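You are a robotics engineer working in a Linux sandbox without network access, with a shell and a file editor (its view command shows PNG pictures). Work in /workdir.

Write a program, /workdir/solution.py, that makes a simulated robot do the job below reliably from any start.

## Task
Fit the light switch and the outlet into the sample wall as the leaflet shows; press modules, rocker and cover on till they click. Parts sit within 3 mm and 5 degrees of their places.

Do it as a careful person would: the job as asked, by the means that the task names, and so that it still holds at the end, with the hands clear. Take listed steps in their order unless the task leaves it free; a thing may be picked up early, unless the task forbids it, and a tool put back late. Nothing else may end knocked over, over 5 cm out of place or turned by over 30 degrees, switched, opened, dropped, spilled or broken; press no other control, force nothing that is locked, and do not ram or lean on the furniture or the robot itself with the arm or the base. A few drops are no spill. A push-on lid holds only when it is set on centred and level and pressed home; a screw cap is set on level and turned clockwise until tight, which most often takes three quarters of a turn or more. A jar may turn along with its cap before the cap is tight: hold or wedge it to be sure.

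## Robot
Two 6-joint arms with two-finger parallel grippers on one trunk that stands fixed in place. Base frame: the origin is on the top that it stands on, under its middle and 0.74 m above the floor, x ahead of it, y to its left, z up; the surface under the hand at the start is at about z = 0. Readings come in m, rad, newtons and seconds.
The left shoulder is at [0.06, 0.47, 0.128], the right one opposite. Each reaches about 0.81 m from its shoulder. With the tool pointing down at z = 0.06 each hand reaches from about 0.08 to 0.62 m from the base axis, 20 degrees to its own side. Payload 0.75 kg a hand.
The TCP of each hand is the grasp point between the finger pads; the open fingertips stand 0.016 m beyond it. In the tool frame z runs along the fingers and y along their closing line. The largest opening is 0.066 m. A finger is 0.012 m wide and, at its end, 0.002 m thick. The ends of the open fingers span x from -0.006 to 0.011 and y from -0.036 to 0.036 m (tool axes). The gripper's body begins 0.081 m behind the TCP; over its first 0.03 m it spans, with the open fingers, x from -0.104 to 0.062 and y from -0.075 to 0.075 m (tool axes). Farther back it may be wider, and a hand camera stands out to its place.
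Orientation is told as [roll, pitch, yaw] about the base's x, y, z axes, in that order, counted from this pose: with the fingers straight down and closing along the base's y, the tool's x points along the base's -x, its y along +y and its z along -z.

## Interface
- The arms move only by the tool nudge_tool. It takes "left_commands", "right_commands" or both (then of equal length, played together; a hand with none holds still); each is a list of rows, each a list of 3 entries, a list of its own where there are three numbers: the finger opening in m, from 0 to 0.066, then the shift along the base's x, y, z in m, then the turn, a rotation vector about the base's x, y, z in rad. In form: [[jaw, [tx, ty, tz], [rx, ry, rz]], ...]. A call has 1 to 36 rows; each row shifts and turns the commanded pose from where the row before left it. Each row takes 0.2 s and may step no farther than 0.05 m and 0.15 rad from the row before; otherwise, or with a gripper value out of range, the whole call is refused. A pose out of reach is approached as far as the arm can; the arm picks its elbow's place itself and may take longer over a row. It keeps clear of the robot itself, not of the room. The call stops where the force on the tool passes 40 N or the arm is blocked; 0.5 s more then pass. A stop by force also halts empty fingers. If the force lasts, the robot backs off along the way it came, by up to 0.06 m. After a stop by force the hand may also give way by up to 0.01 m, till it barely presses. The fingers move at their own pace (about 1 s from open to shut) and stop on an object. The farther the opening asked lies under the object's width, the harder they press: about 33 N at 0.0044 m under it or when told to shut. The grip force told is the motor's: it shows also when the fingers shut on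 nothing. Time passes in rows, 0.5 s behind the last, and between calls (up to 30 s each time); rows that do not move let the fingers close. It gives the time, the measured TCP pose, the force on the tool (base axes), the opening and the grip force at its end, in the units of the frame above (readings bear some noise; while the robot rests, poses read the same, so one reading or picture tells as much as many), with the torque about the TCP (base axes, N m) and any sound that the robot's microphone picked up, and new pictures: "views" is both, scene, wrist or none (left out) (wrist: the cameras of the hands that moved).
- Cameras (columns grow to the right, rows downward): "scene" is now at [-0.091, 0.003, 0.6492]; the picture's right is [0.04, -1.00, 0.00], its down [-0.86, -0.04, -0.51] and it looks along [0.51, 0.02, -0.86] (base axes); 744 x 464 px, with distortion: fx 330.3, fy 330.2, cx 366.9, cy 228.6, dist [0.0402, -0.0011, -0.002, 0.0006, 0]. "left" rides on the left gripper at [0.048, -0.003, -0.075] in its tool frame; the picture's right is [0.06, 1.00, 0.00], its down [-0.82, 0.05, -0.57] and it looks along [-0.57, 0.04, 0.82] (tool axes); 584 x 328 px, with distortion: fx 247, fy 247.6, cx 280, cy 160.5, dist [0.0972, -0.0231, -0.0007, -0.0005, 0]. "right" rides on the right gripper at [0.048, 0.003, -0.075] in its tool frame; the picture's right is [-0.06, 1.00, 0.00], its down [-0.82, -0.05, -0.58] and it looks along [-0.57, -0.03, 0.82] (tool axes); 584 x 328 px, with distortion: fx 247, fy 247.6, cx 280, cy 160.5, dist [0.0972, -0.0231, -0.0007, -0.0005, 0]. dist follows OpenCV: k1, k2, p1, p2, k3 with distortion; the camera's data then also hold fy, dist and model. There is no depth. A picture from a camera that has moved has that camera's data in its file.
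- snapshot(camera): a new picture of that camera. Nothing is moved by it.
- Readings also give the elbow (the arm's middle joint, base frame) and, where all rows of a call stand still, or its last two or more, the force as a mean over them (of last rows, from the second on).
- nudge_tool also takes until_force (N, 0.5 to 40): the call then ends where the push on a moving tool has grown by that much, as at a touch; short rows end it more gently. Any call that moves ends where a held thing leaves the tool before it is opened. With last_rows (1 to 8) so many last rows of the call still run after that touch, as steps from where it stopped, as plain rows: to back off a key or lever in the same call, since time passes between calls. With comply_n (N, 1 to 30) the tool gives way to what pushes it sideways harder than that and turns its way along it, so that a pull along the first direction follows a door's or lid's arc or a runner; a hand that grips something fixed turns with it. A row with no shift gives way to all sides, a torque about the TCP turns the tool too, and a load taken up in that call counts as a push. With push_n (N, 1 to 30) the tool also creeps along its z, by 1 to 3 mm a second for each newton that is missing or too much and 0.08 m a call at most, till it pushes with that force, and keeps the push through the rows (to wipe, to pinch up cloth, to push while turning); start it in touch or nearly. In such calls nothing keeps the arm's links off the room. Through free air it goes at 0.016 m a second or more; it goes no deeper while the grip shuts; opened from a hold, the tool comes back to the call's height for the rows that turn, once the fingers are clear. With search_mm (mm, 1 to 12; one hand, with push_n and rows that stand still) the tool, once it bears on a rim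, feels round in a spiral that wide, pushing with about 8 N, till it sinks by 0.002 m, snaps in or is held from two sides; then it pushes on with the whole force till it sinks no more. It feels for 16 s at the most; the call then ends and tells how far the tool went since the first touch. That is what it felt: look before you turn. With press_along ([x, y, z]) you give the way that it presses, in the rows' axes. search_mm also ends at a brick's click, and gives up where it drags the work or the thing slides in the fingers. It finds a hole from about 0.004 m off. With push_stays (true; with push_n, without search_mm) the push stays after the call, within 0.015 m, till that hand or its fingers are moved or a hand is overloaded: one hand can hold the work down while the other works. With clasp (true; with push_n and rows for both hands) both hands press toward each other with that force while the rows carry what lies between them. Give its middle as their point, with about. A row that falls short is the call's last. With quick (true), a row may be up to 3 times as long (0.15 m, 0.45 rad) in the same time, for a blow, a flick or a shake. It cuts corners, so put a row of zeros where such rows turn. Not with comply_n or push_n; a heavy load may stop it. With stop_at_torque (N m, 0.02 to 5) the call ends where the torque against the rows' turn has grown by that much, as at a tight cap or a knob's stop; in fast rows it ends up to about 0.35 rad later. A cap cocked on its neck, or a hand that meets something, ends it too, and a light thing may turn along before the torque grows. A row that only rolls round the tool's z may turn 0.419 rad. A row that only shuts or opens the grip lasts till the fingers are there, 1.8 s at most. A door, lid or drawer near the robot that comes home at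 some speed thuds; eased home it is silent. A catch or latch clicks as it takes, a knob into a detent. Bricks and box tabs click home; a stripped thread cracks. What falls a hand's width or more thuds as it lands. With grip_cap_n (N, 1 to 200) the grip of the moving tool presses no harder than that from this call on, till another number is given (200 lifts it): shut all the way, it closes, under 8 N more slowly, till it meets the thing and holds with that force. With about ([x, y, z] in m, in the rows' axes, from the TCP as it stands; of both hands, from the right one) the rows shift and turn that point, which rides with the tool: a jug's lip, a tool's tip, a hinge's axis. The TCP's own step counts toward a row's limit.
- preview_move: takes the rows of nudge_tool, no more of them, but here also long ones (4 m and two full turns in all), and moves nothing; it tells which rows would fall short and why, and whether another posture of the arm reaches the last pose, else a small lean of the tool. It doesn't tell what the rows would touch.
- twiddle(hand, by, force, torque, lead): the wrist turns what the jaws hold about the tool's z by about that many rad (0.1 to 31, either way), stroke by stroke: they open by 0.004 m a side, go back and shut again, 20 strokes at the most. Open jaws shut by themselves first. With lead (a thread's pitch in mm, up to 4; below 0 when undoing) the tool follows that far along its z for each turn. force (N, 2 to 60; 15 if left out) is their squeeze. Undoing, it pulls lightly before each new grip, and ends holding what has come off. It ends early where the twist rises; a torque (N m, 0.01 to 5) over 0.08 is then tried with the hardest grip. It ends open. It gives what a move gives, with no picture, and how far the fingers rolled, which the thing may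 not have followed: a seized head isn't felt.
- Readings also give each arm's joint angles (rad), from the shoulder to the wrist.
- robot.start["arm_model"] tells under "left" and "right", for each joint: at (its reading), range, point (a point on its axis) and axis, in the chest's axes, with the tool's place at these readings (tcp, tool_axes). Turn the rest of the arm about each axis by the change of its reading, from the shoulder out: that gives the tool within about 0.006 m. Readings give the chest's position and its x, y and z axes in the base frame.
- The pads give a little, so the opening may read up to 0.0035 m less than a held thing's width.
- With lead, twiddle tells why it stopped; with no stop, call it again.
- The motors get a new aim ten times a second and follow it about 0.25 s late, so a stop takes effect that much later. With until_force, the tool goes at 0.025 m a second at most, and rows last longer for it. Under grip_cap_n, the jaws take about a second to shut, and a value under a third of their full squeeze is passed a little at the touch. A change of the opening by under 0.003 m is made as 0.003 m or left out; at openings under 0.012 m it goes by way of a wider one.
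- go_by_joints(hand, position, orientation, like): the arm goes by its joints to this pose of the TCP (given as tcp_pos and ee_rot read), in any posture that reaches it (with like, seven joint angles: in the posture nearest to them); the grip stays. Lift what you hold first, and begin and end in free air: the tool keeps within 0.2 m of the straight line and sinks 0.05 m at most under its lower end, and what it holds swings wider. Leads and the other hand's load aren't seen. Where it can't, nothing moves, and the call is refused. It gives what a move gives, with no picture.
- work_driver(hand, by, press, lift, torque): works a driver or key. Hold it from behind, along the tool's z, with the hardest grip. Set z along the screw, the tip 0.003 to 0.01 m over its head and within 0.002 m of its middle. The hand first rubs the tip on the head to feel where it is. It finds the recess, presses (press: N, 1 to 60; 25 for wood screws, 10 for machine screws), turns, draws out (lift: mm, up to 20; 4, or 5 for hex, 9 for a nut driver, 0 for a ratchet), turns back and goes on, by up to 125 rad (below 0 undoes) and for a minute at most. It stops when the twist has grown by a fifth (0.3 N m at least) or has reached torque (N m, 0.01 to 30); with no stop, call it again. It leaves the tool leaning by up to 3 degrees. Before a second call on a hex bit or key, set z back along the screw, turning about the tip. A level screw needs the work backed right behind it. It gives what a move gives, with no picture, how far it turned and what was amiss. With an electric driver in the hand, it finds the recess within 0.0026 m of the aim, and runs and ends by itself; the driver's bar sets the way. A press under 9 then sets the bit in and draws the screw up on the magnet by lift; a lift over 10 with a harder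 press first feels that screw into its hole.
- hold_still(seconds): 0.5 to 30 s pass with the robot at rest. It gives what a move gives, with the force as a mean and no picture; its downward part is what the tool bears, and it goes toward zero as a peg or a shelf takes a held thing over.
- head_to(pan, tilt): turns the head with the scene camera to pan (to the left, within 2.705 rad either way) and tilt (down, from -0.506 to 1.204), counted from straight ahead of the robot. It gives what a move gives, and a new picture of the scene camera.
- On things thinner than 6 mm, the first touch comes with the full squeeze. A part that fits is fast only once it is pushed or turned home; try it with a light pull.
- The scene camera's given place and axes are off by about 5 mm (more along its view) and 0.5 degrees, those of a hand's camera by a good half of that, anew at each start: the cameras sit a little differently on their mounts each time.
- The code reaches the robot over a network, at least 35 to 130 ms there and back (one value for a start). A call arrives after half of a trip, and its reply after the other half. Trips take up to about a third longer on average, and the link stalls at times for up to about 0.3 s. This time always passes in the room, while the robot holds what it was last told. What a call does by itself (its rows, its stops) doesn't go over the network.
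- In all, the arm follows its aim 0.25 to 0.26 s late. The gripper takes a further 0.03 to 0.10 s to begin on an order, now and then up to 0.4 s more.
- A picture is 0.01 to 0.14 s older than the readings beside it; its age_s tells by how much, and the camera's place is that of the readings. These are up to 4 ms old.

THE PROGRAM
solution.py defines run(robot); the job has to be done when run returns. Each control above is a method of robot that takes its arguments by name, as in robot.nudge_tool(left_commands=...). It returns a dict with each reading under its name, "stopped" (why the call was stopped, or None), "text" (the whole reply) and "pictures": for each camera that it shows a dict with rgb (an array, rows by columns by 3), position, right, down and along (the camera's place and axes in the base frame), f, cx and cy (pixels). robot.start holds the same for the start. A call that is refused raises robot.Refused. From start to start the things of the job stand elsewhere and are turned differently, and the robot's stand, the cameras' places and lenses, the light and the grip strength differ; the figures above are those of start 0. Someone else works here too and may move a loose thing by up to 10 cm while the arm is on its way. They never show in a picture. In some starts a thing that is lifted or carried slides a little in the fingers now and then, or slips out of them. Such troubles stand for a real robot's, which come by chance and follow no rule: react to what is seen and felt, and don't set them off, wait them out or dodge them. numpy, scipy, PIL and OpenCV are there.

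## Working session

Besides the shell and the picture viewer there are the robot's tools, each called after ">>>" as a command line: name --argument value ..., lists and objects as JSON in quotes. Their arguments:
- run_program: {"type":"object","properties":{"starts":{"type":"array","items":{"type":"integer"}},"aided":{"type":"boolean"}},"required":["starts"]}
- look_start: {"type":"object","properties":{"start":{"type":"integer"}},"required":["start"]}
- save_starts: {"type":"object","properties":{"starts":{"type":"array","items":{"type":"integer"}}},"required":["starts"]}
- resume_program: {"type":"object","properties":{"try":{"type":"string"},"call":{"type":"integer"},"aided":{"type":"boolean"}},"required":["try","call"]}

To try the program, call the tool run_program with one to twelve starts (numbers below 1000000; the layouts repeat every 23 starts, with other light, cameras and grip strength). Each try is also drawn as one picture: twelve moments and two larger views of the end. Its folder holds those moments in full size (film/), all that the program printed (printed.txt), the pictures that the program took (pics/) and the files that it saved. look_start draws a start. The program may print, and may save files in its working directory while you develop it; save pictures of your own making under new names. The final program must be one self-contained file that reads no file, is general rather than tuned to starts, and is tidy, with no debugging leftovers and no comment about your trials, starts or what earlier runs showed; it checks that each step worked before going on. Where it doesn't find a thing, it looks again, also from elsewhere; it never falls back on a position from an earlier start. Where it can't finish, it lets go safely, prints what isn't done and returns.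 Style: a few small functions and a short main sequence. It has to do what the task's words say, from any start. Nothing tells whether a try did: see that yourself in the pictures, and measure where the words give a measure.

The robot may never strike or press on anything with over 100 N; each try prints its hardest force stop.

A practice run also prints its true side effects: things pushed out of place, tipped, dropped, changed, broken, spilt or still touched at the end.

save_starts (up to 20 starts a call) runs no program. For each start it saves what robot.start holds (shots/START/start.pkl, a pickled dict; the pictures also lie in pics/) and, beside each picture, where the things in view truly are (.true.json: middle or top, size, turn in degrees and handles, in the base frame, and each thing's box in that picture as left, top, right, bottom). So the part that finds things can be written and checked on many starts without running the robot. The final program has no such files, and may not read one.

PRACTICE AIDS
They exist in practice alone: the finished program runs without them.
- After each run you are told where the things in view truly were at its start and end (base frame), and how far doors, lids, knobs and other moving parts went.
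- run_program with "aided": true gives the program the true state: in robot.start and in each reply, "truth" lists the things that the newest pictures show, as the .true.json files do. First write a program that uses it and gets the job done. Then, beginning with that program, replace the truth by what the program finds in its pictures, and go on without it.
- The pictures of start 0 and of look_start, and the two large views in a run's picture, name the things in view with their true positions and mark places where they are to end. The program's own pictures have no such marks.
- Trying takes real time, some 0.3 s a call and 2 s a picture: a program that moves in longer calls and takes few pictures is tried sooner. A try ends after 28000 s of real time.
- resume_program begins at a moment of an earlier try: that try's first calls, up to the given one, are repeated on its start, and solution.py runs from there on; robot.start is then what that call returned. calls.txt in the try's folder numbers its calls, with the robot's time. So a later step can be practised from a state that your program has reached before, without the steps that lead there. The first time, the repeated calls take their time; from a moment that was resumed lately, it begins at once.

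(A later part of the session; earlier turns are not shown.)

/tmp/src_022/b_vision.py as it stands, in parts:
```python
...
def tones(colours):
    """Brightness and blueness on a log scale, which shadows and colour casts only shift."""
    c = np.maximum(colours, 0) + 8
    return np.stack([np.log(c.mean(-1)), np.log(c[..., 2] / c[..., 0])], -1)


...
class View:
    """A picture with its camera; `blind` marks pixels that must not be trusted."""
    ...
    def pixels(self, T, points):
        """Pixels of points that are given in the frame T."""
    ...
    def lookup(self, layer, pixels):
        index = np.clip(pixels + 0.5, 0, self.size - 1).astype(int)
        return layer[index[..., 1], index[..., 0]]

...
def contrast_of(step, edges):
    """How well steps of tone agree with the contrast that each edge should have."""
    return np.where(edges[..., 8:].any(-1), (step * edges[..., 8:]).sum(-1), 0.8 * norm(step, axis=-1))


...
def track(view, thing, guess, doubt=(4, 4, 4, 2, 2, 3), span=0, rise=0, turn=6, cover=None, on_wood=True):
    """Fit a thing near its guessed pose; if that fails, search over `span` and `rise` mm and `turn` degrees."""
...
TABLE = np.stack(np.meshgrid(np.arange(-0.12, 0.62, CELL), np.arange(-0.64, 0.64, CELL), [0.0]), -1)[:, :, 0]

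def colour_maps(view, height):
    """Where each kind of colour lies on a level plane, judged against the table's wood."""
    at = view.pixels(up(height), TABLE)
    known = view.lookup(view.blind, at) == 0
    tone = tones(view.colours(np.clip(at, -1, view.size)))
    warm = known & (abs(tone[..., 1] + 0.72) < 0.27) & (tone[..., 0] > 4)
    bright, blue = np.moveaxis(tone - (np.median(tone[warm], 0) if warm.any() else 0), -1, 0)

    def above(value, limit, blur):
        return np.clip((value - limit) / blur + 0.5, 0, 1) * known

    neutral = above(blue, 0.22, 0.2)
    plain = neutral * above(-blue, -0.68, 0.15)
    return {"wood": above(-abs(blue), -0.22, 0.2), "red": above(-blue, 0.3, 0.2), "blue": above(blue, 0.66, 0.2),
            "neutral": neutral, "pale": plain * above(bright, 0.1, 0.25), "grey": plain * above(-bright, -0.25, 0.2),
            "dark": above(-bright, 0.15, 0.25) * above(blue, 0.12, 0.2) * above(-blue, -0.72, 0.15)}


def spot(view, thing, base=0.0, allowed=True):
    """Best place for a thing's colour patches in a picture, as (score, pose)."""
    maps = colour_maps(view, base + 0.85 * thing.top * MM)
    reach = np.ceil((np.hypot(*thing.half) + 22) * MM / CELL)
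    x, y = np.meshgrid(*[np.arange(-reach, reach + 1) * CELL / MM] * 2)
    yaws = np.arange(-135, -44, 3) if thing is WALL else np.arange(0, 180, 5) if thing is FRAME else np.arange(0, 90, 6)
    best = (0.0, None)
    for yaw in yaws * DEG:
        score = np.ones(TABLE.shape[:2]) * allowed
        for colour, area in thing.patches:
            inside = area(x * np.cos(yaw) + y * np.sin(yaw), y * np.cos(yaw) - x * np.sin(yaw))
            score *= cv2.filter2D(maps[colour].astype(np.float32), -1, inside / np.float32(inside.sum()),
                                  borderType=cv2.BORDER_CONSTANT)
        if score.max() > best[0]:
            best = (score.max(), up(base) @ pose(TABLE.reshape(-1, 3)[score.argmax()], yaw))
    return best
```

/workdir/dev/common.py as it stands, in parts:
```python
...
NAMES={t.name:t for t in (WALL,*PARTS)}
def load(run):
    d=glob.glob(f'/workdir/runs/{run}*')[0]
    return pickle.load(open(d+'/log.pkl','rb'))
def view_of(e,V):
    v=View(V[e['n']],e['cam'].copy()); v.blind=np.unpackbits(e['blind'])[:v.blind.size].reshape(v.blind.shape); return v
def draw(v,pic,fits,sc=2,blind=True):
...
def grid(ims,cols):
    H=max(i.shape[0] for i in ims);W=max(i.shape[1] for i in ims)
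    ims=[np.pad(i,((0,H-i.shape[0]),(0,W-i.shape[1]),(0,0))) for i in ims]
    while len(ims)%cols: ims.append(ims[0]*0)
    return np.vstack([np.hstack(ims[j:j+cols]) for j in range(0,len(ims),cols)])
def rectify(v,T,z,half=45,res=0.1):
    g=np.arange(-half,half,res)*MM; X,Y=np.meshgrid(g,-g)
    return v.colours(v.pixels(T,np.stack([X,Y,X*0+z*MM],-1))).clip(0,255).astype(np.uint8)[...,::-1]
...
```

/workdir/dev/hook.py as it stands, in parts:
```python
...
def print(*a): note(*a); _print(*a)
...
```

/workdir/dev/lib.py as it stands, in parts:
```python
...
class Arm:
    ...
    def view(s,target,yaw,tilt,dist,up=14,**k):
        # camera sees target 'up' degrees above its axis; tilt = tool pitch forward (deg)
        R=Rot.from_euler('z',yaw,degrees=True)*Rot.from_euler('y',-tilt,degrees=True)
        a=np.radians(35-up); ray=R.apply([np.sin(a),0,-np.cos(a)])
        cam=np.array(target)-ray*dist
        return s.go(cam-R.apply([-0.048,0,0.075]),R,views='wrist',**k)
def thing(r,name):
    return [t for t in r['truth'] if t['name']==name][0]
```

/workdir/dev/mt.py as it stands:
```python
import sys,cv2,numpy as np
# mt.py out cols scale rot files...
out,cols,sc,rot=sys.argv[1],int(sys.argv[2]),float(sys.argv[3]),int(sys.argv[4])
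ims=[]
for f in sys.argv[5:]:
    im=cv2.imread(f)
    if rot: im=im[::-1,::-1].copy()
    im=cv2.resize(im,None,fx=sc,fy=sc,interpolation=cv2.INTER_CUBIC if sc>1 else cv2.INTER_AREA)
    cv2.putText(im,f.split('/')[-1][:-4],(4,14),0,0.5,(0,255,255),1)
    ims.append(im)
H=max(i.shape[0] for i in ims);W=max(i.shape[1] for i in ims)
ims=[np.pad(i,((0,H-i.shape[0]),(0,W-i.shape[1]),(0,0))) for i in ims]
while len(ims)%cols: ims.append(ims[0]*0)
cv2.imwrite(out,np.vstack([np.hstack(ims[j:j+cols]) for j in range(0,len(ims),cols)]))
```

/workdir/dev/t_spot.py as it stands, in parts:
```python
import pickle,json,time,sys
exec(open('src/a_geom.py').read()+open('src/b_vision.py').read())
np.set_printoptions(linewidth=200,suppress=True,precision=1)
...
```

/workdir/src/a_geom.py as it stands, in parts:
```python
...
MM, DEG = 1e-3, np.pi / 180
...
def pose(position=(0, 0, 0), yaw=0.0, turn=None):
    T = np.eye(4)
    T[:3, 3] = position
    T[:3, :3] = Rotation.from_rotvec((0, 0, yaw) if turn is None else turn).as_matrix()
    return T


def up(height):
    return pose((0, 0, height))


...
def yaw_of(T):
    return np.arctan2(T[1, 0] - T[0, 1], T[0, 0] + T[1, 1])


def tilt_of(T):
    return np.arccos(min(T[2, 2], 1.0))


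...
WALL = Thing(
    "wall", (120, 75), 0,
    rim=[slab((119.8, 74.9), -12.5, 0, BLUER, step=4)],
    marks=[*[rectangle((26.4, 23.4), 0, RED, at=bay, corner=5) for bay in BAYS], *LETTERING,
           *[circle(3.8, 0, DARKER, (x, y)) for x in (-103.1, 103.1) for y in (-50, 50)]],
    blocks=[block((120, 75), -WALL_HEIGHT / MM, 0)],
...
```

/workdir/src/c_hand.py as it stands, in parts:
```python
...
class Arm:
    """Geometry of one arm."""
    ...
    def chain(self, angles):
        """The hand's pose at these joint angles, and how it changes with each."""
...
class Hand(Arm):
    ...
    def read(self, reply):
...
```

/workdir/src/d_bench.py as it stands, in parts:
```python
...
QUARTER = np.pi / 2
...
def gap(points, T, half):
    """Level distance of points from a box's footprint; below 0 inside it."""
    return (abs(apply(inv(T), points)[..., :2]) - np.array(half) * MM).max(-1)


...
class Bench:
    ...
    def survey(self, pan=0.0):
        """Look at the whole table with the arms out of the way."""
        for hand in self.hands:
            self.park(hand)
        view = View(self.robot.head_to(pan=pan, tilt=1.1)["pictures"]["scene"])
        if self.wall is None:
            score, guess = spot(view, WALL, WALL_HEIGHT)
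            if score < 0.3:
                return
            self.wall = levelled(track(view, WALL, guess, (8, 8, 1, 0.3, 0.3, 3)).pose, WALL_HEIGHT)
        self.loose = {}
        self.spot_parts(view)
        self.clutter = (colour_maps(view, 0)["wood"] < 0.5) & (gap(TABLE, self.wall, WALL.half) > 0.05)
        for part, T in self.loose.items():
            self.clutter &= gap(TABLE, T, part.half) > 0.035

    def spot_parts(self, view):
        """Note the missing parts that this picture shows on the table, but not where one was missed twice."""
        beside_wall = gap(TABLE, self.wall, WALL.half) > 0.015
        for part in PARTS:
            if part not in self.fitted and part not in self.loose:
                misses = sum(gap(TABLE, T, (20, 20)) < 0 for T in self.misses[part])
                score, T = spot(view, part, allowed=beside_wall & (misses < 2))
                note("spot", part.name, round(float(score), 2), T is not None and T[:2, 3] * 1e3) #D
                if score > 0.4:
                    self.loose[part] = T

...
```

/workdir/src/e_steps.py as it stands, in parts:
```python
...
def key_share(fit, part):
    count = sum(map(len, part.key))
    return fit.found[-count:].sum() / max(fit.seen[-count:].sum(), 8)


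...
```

```bash
cd /workdir/dev && cat > t9.py <<'EOF'
from common import *
ims=[]
for r in sys.argv[1:]:
    S=pickle.load(open(glob.glob(f'/workdir/runs/{r}*')[0]+'/samples.pkl','rb'))
    for s in S:
        print(r,s['part'],s['truth'] and {k:s['truth'][k] for k in s['truth'] if k!='box'})
        v=View(s['scene']); 
        a=rectify(v,s['wall'],10,half=164,res=1.0)
        ims+= [a]+[p['rgb'].astype(np.uint8)[...,::-1] for p,_,_ in s['views']]
rows=[np.hstack(ims[i:i+3]) for i in range(0,len(ims),3)]
cv2.imwrite('a.png',np.vstack(rows[:5]))
EOF
python3 t9.py 024_start4 024_start8
```

```text
024_start4 switch module {'name': 'switch module', 'centre': [0.299, -0.016, 0.068], 'size': [0.07, 0.07, 0.036], 'yaw': 102.0, 'tilt': 18, 'foot_top_z': [0.036, 0.099]}
024_start4 switch module {'name': 'switch module', 'centre': [0.317, -0.021, 0.07], 'size': [0.07, 0.07, 0.036], 'yaw': 106.0, 'tilt': 0, 'foot_top_z': [0.052, 0.088]}
024_start4 outlet module {'name': 'outlet module', 'centre': [0.3, -0.084, 0.06], 'size': [0.07, 0.07, 0.036], 'yaw': -90.0, 'tilt': 22, 'foot_top_z': [0.03, 0.09]}
024_start8 switch module {'name': 'switch module', 'centre': [0.263, 0.05, 0.07], 'size': [0.07, 0.07, 0.036], 'yaw': -47.0, 'tilt': 0, 'foot_top_z': [0.052, 0.088]}
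024_start8 switch module {'name': 'switch module', 'centre': [0.302, 0.089, 0.067], 'size': [0.07, 0.07, 0.036], 'yaw': -90.0, 'tilt': 22, 'foot_top_z': [0.032, 0.102]}
024_start8 outlet module {'name': 'outlet module', 'centre': [0.3, 0.013, 0.059], 'size': [0.07, 0.07, 0.036], 'yaw': -90.0, 'tilt': 24, 'foot_top_z': [0.028, 0.09]}
```

View /workdir/dev/a.png

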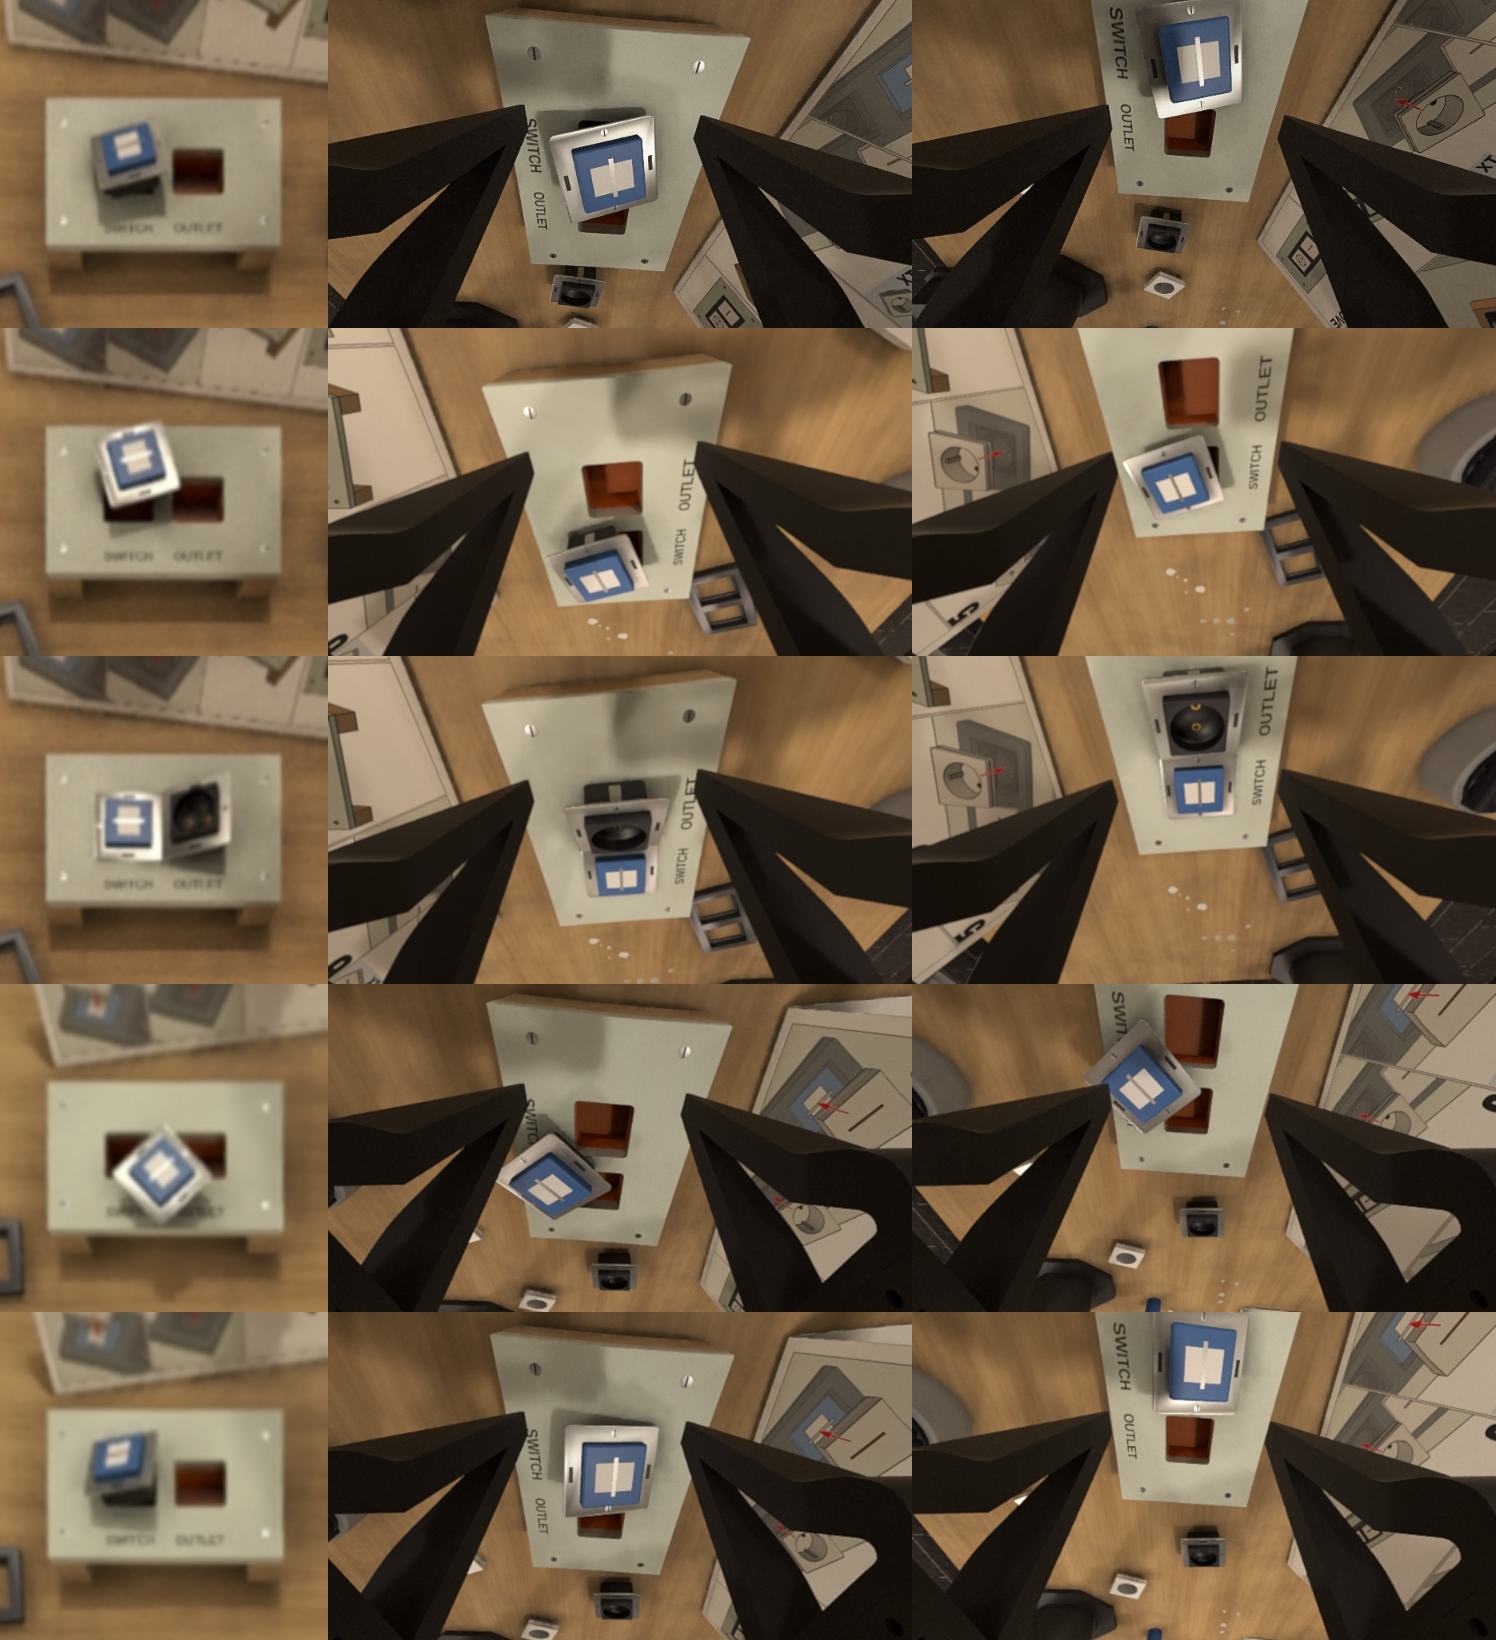

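```bash
cd /workdir/dev && cat > t10.py <<'EOF'
from common import *
def tone3(c):
    c=np.maximum(c,0)+8
    return np.stack([np.log(c.mean(-1)),np.log(c[...,2]/c[...,0]),np.log(c[...,1]/np.sqrt(c[...,0]*c[...,2]))],-1)
R={}
for r in ['023_start0','023_start11','023_start2','023_start3','023_start7','023_start9','022_start4','022_start5','013_start8','021_start1']:
    L,V=load(r)
    for e in L:
        if e['found'].sum()<0.8*max(e['seen'].sum(),30): continue
        v=view_of(e,V); t=NAMES[e['thing']]
        tt=tone3(v.image[::3,::3]); warm=(abs(tt[...,1]+0.72)<0.27)&(tt[...,0]>4)&(v.blind[::3,::3]==0)
        if warm.mean()<0.05: continue
        ref=np.median(tt[warm],0)
        x,y=np.meshgrid(np.arange(-120,120,2.),np.arange(-80,80,2.))
        for k,(col,area) in enumerate(t.patches):
            if col=='wood': continue
            m=area(x,y); z={'switch module':[35,27.7],'outlet module':[33,27.7],'cover':[3,20]}.get(t.name,[t.top]*3)[k]
            px=v.pixels(e['pose'],np.c_[x[m],y[m],0*x[m]+z]*MM); ok=v.lookup(v.blind,px)==0
            if ok.sum()<15: continue
            R.setdefault((t.name,k,col,'scene' if v.size[0]>600 else 'hand'),[]).append(np.median(tone3(v.lookup(v.image,px[ok])),0)-ref)
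for k,a in sorted(R.items()):
    a=np.array(a); print(k,len(a),*[np.percentile(a[:,i],[2,50,98]) for i in range(3)])
EOF
python3 t10.py
```

```text
Traceback (most recent call last):
  File "/workdir/dev/t10.py", line 7, in <module>
    L,V=load(r)
        ~~~~^^^
  File "/workdir/dev/common.py", line 10, in load
    return pickle.load(open(d+'/log.pkl','rb'))
                       ~~~~^^^^^^^^^^^^^^^^^^^
FileNotFoundError: [Errno 2] No such file or directory: '/workdir/runs/021_start1/log.pkl'
```

```bash
cd /workdir/dev && sed -i "s/,'021_start1'\]/,'014_start2','014_start4','019_start1']/" t10.py && python3 t10.py
```

```text
('cover', 0, 'grey', 'hand') 88 [-0.86 -0.6   0.15] [0.38 0.42 0.5 ] [-0.06 -0.05 -0.05]
('cover', 1, 'pale', 'hand') 88 [0.05 0.3  0.55] [0.42 0.45 0.49] [-0.06 -0.06 -0.05]
('frame', 0, 'neutral', 'hand') 77 [-1.02 -0.57 -0.35] [0.5  0.53 0.55] [-0.08 -0.07 -0.07]
('frame', 1, 'neutral', 'hand') 77 [-1.34 -0.81 -0.16] [0.45 0.53 0.56] [-0.08 -0.07 -0.06]
('outlet module', 0, 'dark', 'hand') 70 [-1.78 -1.52 -1.02] [0.43 0.48 0.51] [-0.08 -0.08 -0.07]
('outlet module', 1, 'neutral', 'hand') 70 [-0.57 -0.07  0.23] [0.4  0.47 0.51] [-0.06 -0.05 -0.05]
('rocker', 0, 'pale', 'hand') 160 [0.04 0.15 0.6 ] [0.41 0.43 0.49] [-0.06 -0.06 -0.05]
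('rocker', 1, 'pale', 'hand') 160 [0.09 0.2  0.56] [0.41 0.44 0.49] [-0.06 -0.06 -0.05]
('switch module', 0, 'blue', 'hand') 75 [-0.63 -0.41 -0.06] [1.04 1.22 1.33] [-0.1  -0.09 -0.08]
('switch module', 1, 'neutral', 'hand') 75 [-0.4  -0.04  0.3 ] [0.44 0.49 0.53] [-0.07 -0.06 -0.05]
('wall', 0, 'pale', 'hand') 173 [-0.88  0.24  0.55] [0.45 0.48 0.51] [-0.07 -0.02 -0.01]
('wall', 1, 'red', 'hand') 173 [-1.16 -0.22  0.34] [-0.94  0.44  0.77] [-0.09 -0.06 -0.05]
```

```bash
cd /workdir && cp -r src /tmp/src_024 && python3 - <<'EOF'
import re
p='src/b_vision.py'; s=open(p).read()
old=s[s.index('def colour_maps'):s.index('def spot')]
new='''def colour_maps(view, at):
    """How much each of these pixels is of each kind of colour, judged against the table's wood."""
    known = view.lookup(view.blind, at) == 0
    colours = np.maximum(view.colours(np.clip(at, -1, view.size)), 0)
    tone = np.dstack([tones(colours), np.log(colours + 8) @ (-0.5, 1, -0.5)])
    warm = known & (abs(tone[..., 1] + 0.72) < 0.27) & (tone[..., 0] > 4)
    bright, blue, green = np.moveaxis(tone - (np.median(tone[warm], 0) if warm.any() else 0), -1, 0)

    def above(value, limit, blur):
        return np.clip((value - limit) / blur + 0.5, 0, 1) * known

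    neutral = above(blue, 0.22, 0.2)
    plain = neutral * above(-blue, -0.68, 0.15)
    return {"wood": above(-abs(blue), -0.22, 0.2), "red": above(-blue, 0.3, 0.2), "blue": above(blue, 0.66, 0.2),
            "neutral": neutral, "pale": plain * above(bright, 0.1, 0.25), "grey": plain * above(-bright, -0.25, 0.2),
            "dark": above(-bright, 0.15, 0.25) * above(blue, 0.12, 0.2) * above(-blue, -0.72, 0.15),
            "plaster": plain * above(green, -0.038, 0.02)}


'''
s=s.replace(old,new)
s=s.replace('maps = colour_maps(view, base + 0.85 * thing.top * MM)','maps = colour_maps(view, view.pixels(up(base + 0.85 * thing.top * MM), TABLE))')
s+='''

def hunt(view, thing, wall):
    """A few distinct poses anywhere on the wall, level or tilted, that suit a thing's colours and edges."""
    maps = colour_maps(view, np.dstack(np.meshgrid(*map(np.arange, view.size))))
    tone = cv2.GaussianBlur(tones(view.image), (0, 0), 1.5)
    edges = thing.edges(on_wood=False)
    edges = edges[::len(edges) // 80 + 1]
    sides = [edges[:, :3] + side * np.cross(edges[:, 3:6], (0, 0, 2 * MM)) for side in (-1, 1)]
    random = np.random.default_rng(0)
    spots = np.c_[random.uniform(-1, 1, (2000, 2)) * thing.half, np.full(2000, 0.9 * thing.top)]
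    patches = [(maps[colour] * (1 - maps["plaster"]), spots[area(*spots.T[:2])][:30] * MM)
               for colour, area in thing.patches if colour != "wood"]
    top = np.array((0, 0, thing.top * MM))

    def judge(cloud):
        turns = (Rotation.from_rotvec(cloud[:, 3:] * (1, 1, 0)) * Rotation.from_rotvec(cloud[:, 3:] * (0, 0, 1))).as_matrix()

        def sample(layer, points):
            return view.lookup(layer, view.pixels(wall, (points - top) @ turns.transpose(0, 2, 1) + cloud[:, None, :3]))

        contrast = np.clip(contrast_of(sample(tone, sides[0]) - sample(tone, sides[1]), edges), 0, 0.4).mean(1)
        return contrast * np.prod([sample(*patch).mean(1) for patch in patches], 0), turns

    reach = np.array((120 * MM, 75 * MM, 14 * MM, 24 * DEG, 24 * DEG, np.pi / 2))
    cloud = random.uniform(-1, 1, (30000, 6)) * reach + np.r_[top, 0, 0, 0]
    for spread, keep in zip((1, 1, 0.7, 0.7, 0.5, 0.5, 0.3, 0.3, 0.2, 0.2), (300, 200, 150, 100, 100, 60, 60, 40, 40, 30)):
        cloud = cloud[np.argsort(-judge(cloud)[0])[:keep]]
        steps = random.normal(size=(keep, 25, 6)) * spread * np.repeat((4 * MM, 6 * DEG), 3)
        steps[:, 0] = 0
        brood = cloud[:, None] + steps
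        cloud = brood[np.arange(keep), judge(brood.reshape(-1, 6))[0].reshape(keep, -1).argmax(1)]
    scores, turns = judge(cloud)
    return [(scores[i], wall @ pose(cloud[i, :3], turn=Rotation.from_matrix(turns[i]).as_rotvec()) @ pose(-top)) for i in np.argsort(-scores)]
'''
open(p,'w').write(s)
p='src/d_bench.py'; s=open(p).read()
s=s.replace('''        self.clutter = (colour_maps(view, 0)["wood"] < 0.5) & (gap(TABLE, self.wall, WALL.half) > 0.05)''','''        wood = colour_maps(view, view.pixels(up(0), TABLE))["wood"]
        self.clutter = (wood < 0.5) & (gap(TABLE, self.wall, WALL.half) > 0.05)''')
open(p,'w').write(s)
EOF
cd dev && cat > t11.py <<'EOF'
from common import *
import time
ims=[]
for r in sys.argv[1:]:
    S=pickle.load(open(glob.glob(f'/workdir/runs/{r}*')[0]+'/samples.pkl','rb'))
    for s in S:
        part=NAMES[s['part']]; t=s['truth']
        if os.environ.get('P') and os.environ['P'] not in part.name: continue
        print(r,s['part'],t and (t['centre'],t['yaw'],t['tilt']))
        for p,cam,blind in s['views']:
            v=View(p,cam); v.blind=blind; t0=time.time()
            c=hunt(v,part,s['wall']); t1=time.time()
            fits=[track(v,part,T@pose(yaw=q),(5,5,6,7,7,6),on_wood=False) for sc,T in c[:6] for q in ((0,QUARTER) if part.key else (0,))]
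            f=max(fits,key=lambda f:f.share+(key_share(f,part) if part.key else 0))
            print('   ',round(t1-t0,1),round(time.time()-t1,1),np.array([x[0] for x in c[:6]]),np.array([g.share for g in fits]),'->',round(f.share,2),part.key and round(key_share(f,part),2),(f.pose@up(part.top*MM/2))[:3,3]*1e3,round(yaw_of(f.pose)/DEG),round(tilt_of(f.pose)/DEG))
            ims.append(draw(v,p,[(part.edges(),f.pose,f.seen,f.found)],1))
cv2.imwrite('a.png',grid(ims[:18],3))
EOF
python3 t11.py 024_start4 024_start8
```

```text
024_start4 switch module ([0.299, -0.016, 0.068], 102.0, 18)
    1.4 0.4 [0.3  0.29 0.29 0.29 0.29 0.29] [0.86 0.58 0.86 0.58 0.86 0.59 0.86 0.59 0.86 0.59 0.86 0.57] -> 0.86 0.95 [296.54 -14.74  68.21] -79 18
    1.1 0.4 [0.27 0.27 0.27 0.27 0.26 0.26] [0.85 0.52 0.85 0.52 0.85 0.51 0.85 0.52 0.85 0.53 0.85 0.53] -> 0.85 0.94 [296.22 -13.57  68.28] -79 19
024_start4 switch module ([0.317, -0.021, 0.07], 106.0, 0)
    1.2 0.4 [0.2  0.19 0.18 0.18 0.18 0.18] [0.52 0.8  0.53 0.8  0.52 0.8  0.46 0.8  0.52 0.8  0.52 0.8 ] -> 0.8 0.98 [314.84 -17.9   69.65] -75 1
    1.3 0.4 [0.26 0.26 0.26 0.26 0.26 0.26] [0.8  0.57 0.8  0.58 0.8  0.57 0.8  0.57 0.8  0.57 0.8  0.53] -> 0.8 1.0 [314.89 -19.17  71.21] -74 1
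024_start4 outlet module ([0.3, -0.084, 0.06], -90.0, 22)
    1.3 0.4 [0.22 0.22 0.22 0.22 0.21 0.21] [0.41 0.35 0.41 0.31 0.41 0.35 0.54 0.42 0.53 0.37 0.38 0.38] -> 0.54 0.22 [298.22 -72.42  57.43] -93 9
    1.1 0.4 [0.27 0.26 0.26 0.26 0.26 0.25] [0.35 0.44 0.46 0.39 0.47 0.44 0.48 0.42 0.48 0.42 0.44 0.44] -> 0.48 0.57 [297.24 -77.24  60.33] -90 1
024_start8 switch module ([0.263, 0.05, 0.07], -47.0, 0)
    1.4 0.4 [0.27 0.27 0.27 0.27 0.27 0.27] [0.89 0.55 0.88 0.55 0.88 0.55 0.88 0.55 0.88 0.55 0.89 0.55] -> 0.89 0.97 [263.45  61.82  71.19] -47 1
    1.5 0.4 [0.26 0.26 0.26 0.25 0.25 0.25] [0.89 0.6  0.88 0.52 0.89 0.6  0.91 0.53 0.89 0.6  0.89 0.6 ] -> 0.89 0.98 [262.95  63.29  71.05] -47 0
024_start8 switch module ([0.302, 0.089, 0.067], -90.0, 22)
    1.5 0.4 [0.28 0.28 0.28 0.28 0.28 0.27] [0.87 0.52 0.87 0.52 0.87 0.51 0.87 0.52 0.87 0.52 0.87 0.52] -> 0.87 0.94 [302.49  99.59  67.13] -92 23
    1.4 0.4 [0.22 0.22 0.22 0.22 0.21 0.21] [0.83 0.47 0.83 0.47 0.82 0.46 0.82 0.51 0.82 0.42 0.82 0.45] -> 0.83 0.95 [302.14 100.94  68.16] -92 24
024_start8 outlet module ([0.3, 0.013, 0.059], -90.0, 24)
    1.4 0.4 [0.25 0.24 0.24 0.24 0.24 0.24] [0.8  0.55 0.8  0.57 0.8  0.55 0.8  0.47 0.8  0.48 0.8  0.55] -> 0.8 1.0 [301.08  24.6   59.62] -90 25
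    1.5 0.3 [0.26 0.26 0.26 0.26 0.25 0.25] [0.94 0.59 0.94 0.6  0.93 0.6  0.94 0.57 0.94 0.6  0.94 0.6 ] -> 0.94 1.0 [300.    25.55  59.57] -91 25
```

View /workdir/dev/a.png

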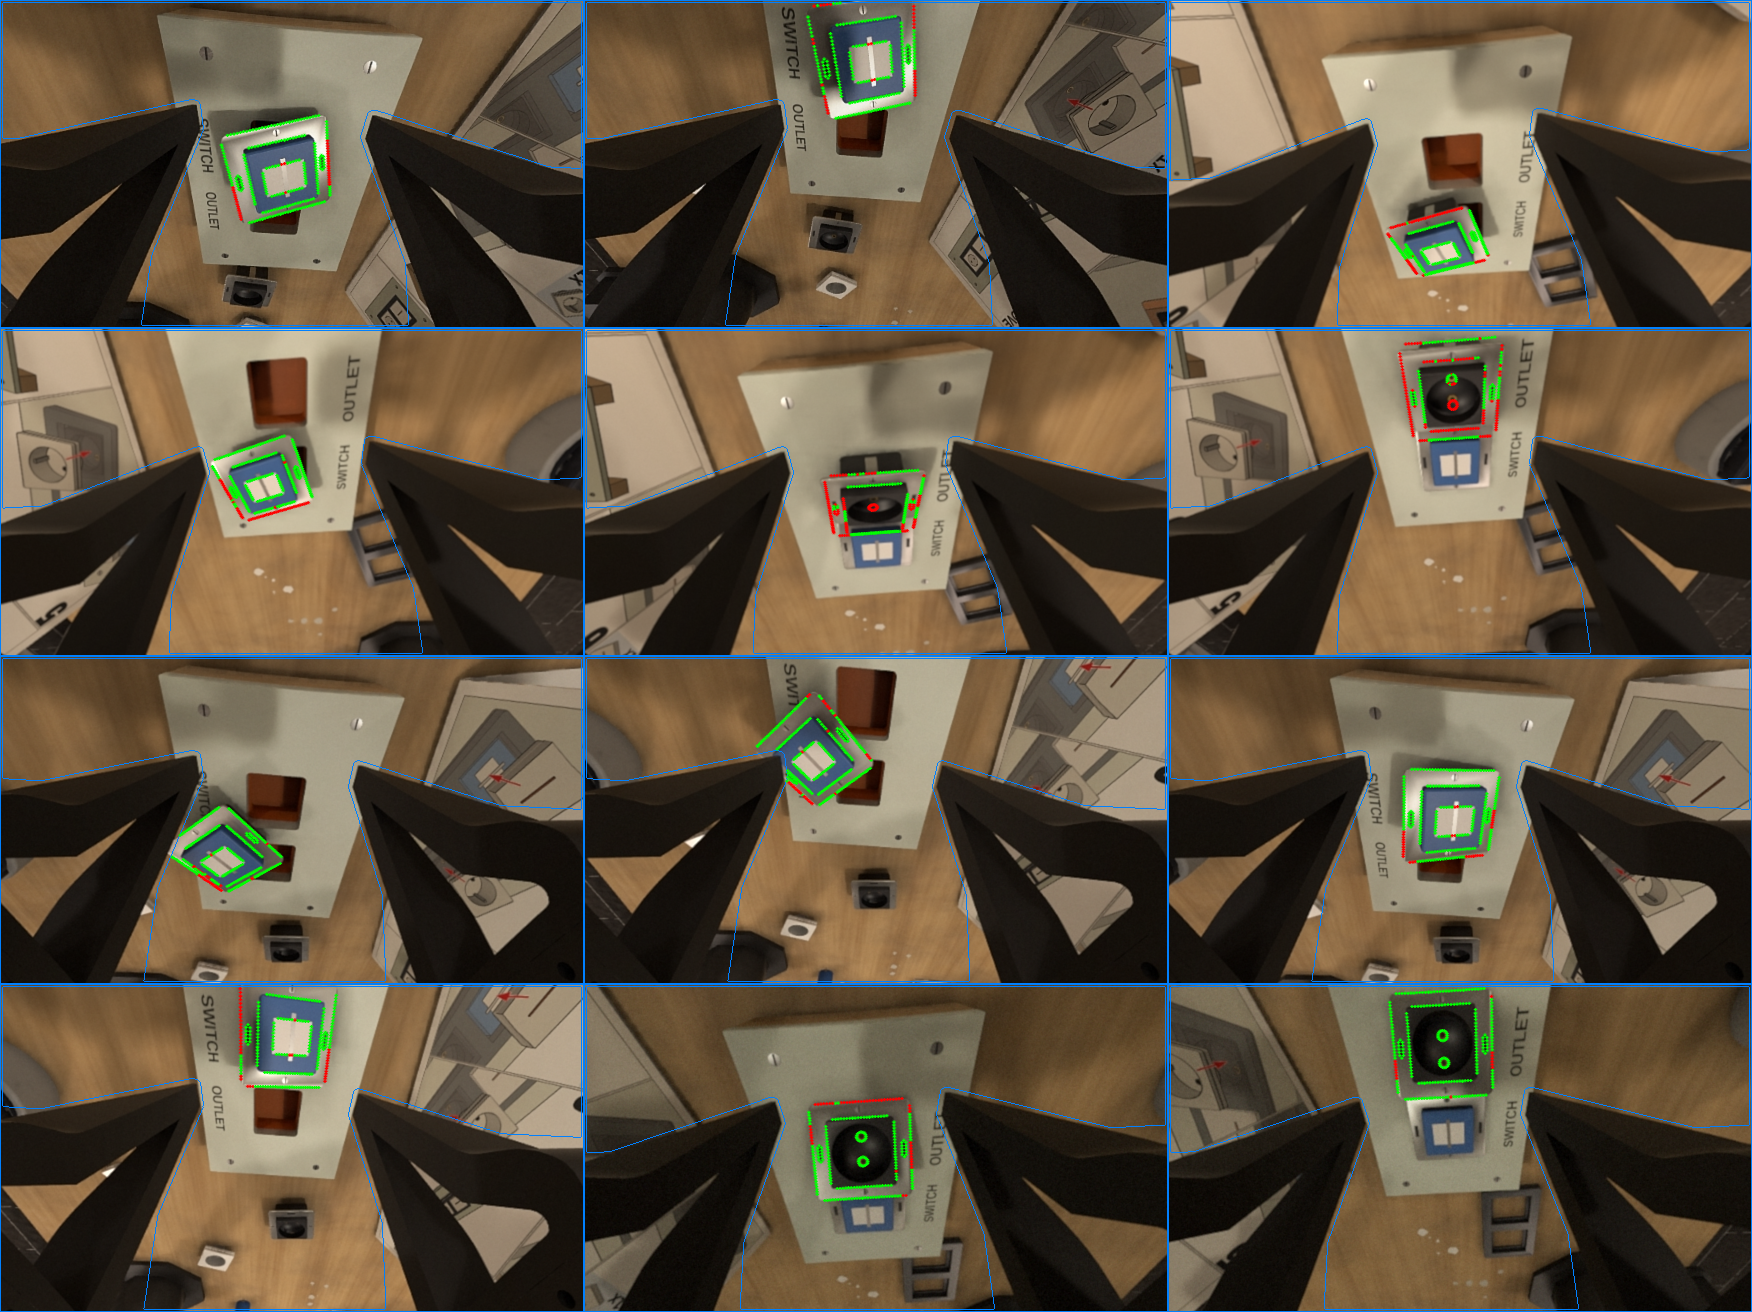

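```bash
cd /workdir/dev && tail -25 ../runs/024_start8/notes.txt | cut -c1-200; cat > t12.py <<'EOF'
from common import *
st=pickle.load(open('/workdir/shots/8/start.pkl','rb'))
a=Arm(st,'left'); print(a.rest,a.pivots*1e3)
for e in (0.0,0.1,0.2,0.3,0.4,0.5,0.6,0.7,0.8):
    q=a.rest.copy(); q[2]=e; T,J=a.chain(q)
    print(e, round(norm((T@up(0.2153))[:3,3]-a.shoulder),4), np.linalg.svd(J)[1][-1].round(4))
print(st['arm_model']['left']['range'])
EOF
python3 t12.py
```

```text
[36]   see outlet module [(0.15, 0.16), (0.13, 0.07)] [ -3.82 -10.78   1.23  -0.08   0.14  -8.11]
[36] Trouble: the outlet module is not where it was seen
[37] spot outlet module 0.55 [17.5 10. ]
[37] spot frame 0.99 [215.  297.5]
[37] spot rocker 1.0 [ 100.  -122.5]
[37] spot cover 0.99 [ 207.5 -315. ]
[37] fetch outlet module left [0.5  0.54] 218.3
[38]   see outlet module [(0.14, 0.12), (0.13, 0.12)] [ 1.97  8.56  0.3   0.24 -0.05 -3.67]
[38] Trouble: the outlet module is not where it was seen
[39] spot outlet module 0.51 [ 5.  -7.5]
[39] spot frame 0.99 [215.  297.5]
[39] spot rocker 1.0 [ 100.  -122.5]
[39] spot cover 0.99 [ 207.5 -315. ]
[39] fetch outlet module left [0.52 0.54] 233.2
[40]   see outlet module [(0.14, 0.14), (0.12, 0.14)] [ 0.29 -0.43  1.42 -0.12 -0.33 -1.5 ]
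[40] Trouble: the outlet module is not where it was seen
[41] spot outlet module 0.51 [ 5.  -7.5]
[41] spot frame 0.99 [215.  297.5]
[41] spot rocker 1.0 [ 100.  -122.5]
[41] spot cover 0.99 [ 207.5 -315. ]
[41] fetch outlet module left [0.52 0.54] 246.4
[42]   see outlet module [(0.12, 0.13), (0.18, 0.12)] [-15.45 -22.3   -0.37  -0.36  -0.13  99.39]
[42] Trouble: the outlet module is not where it was seen
[42] Not fitted or not clicked home: outlet module, frame, rocker, cover
[42] real 230 cpu 27
[0.9  0.26 1.22 0.   1.68 0.9 ] [[ 60.  470.   80.1]
 [ 60.  470.  128.1]
 [144.1 363.7 402.3]
 [267.8 207.5 419.4]
 [329.6 129.3 428. ]
 [328.1 131.1 323.3]]
0.0 0.6002 0.0237
0.1 0.6024 0.0116
0.2 0.6031 0.0005
0.3 0.6023 0.0126
0.4 0.6001 0.0246
0.5 0.5963 0.0366
0.6 0.591 0.0484
0.7 0.5842 0.0602
0.8 0.576 0.0717
[[-3.05433, 3.05433], [-1.81514, 1.22173], [0.0, 0.0], [0.03491, 3.10669], [-3.05433, 3.05433], [-1.8326, 2.19911], [-3.05433, 3.05433]]
```

```bash
cd /workdir && python3 - <<'EOF'
import glob,json,numpy as np
P=[]
for f in glob.glob('shots/*/pics/*scene.true.json'):
    for t in json.load(open(f)) if isinstance(json.load(open(f)),list) else json.load(open(f)).get('things',[]):
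        if t['name'] in ('double frame','switch module','outlet module','switch rocker','outlet cover'): P.append(t['centre'][:2])
P=np.array(P); print(len(P),P.min(0),P.max(0),np.sort(np.hypot(*P.T))[:6],np.sort(np.hypot(P[:,0]-.06,abs(P[:,1])-.47))[:6])
EOF
python3 dev/mt.py dev/a.png 2 1 0 shots/8/pics/*scene.png shots/7/pics/*scene.png 2>&1 | tail -1
```

```text
200 [ 0.02  -0.443] [0.442 0.478] [0.12007081 0.12007081 0.12103718 0.12103718 0.13293607 0.13630847] [0.15922625 0.16388411 0.16388411 0.1643046  0.16568042 0.18585209]
```

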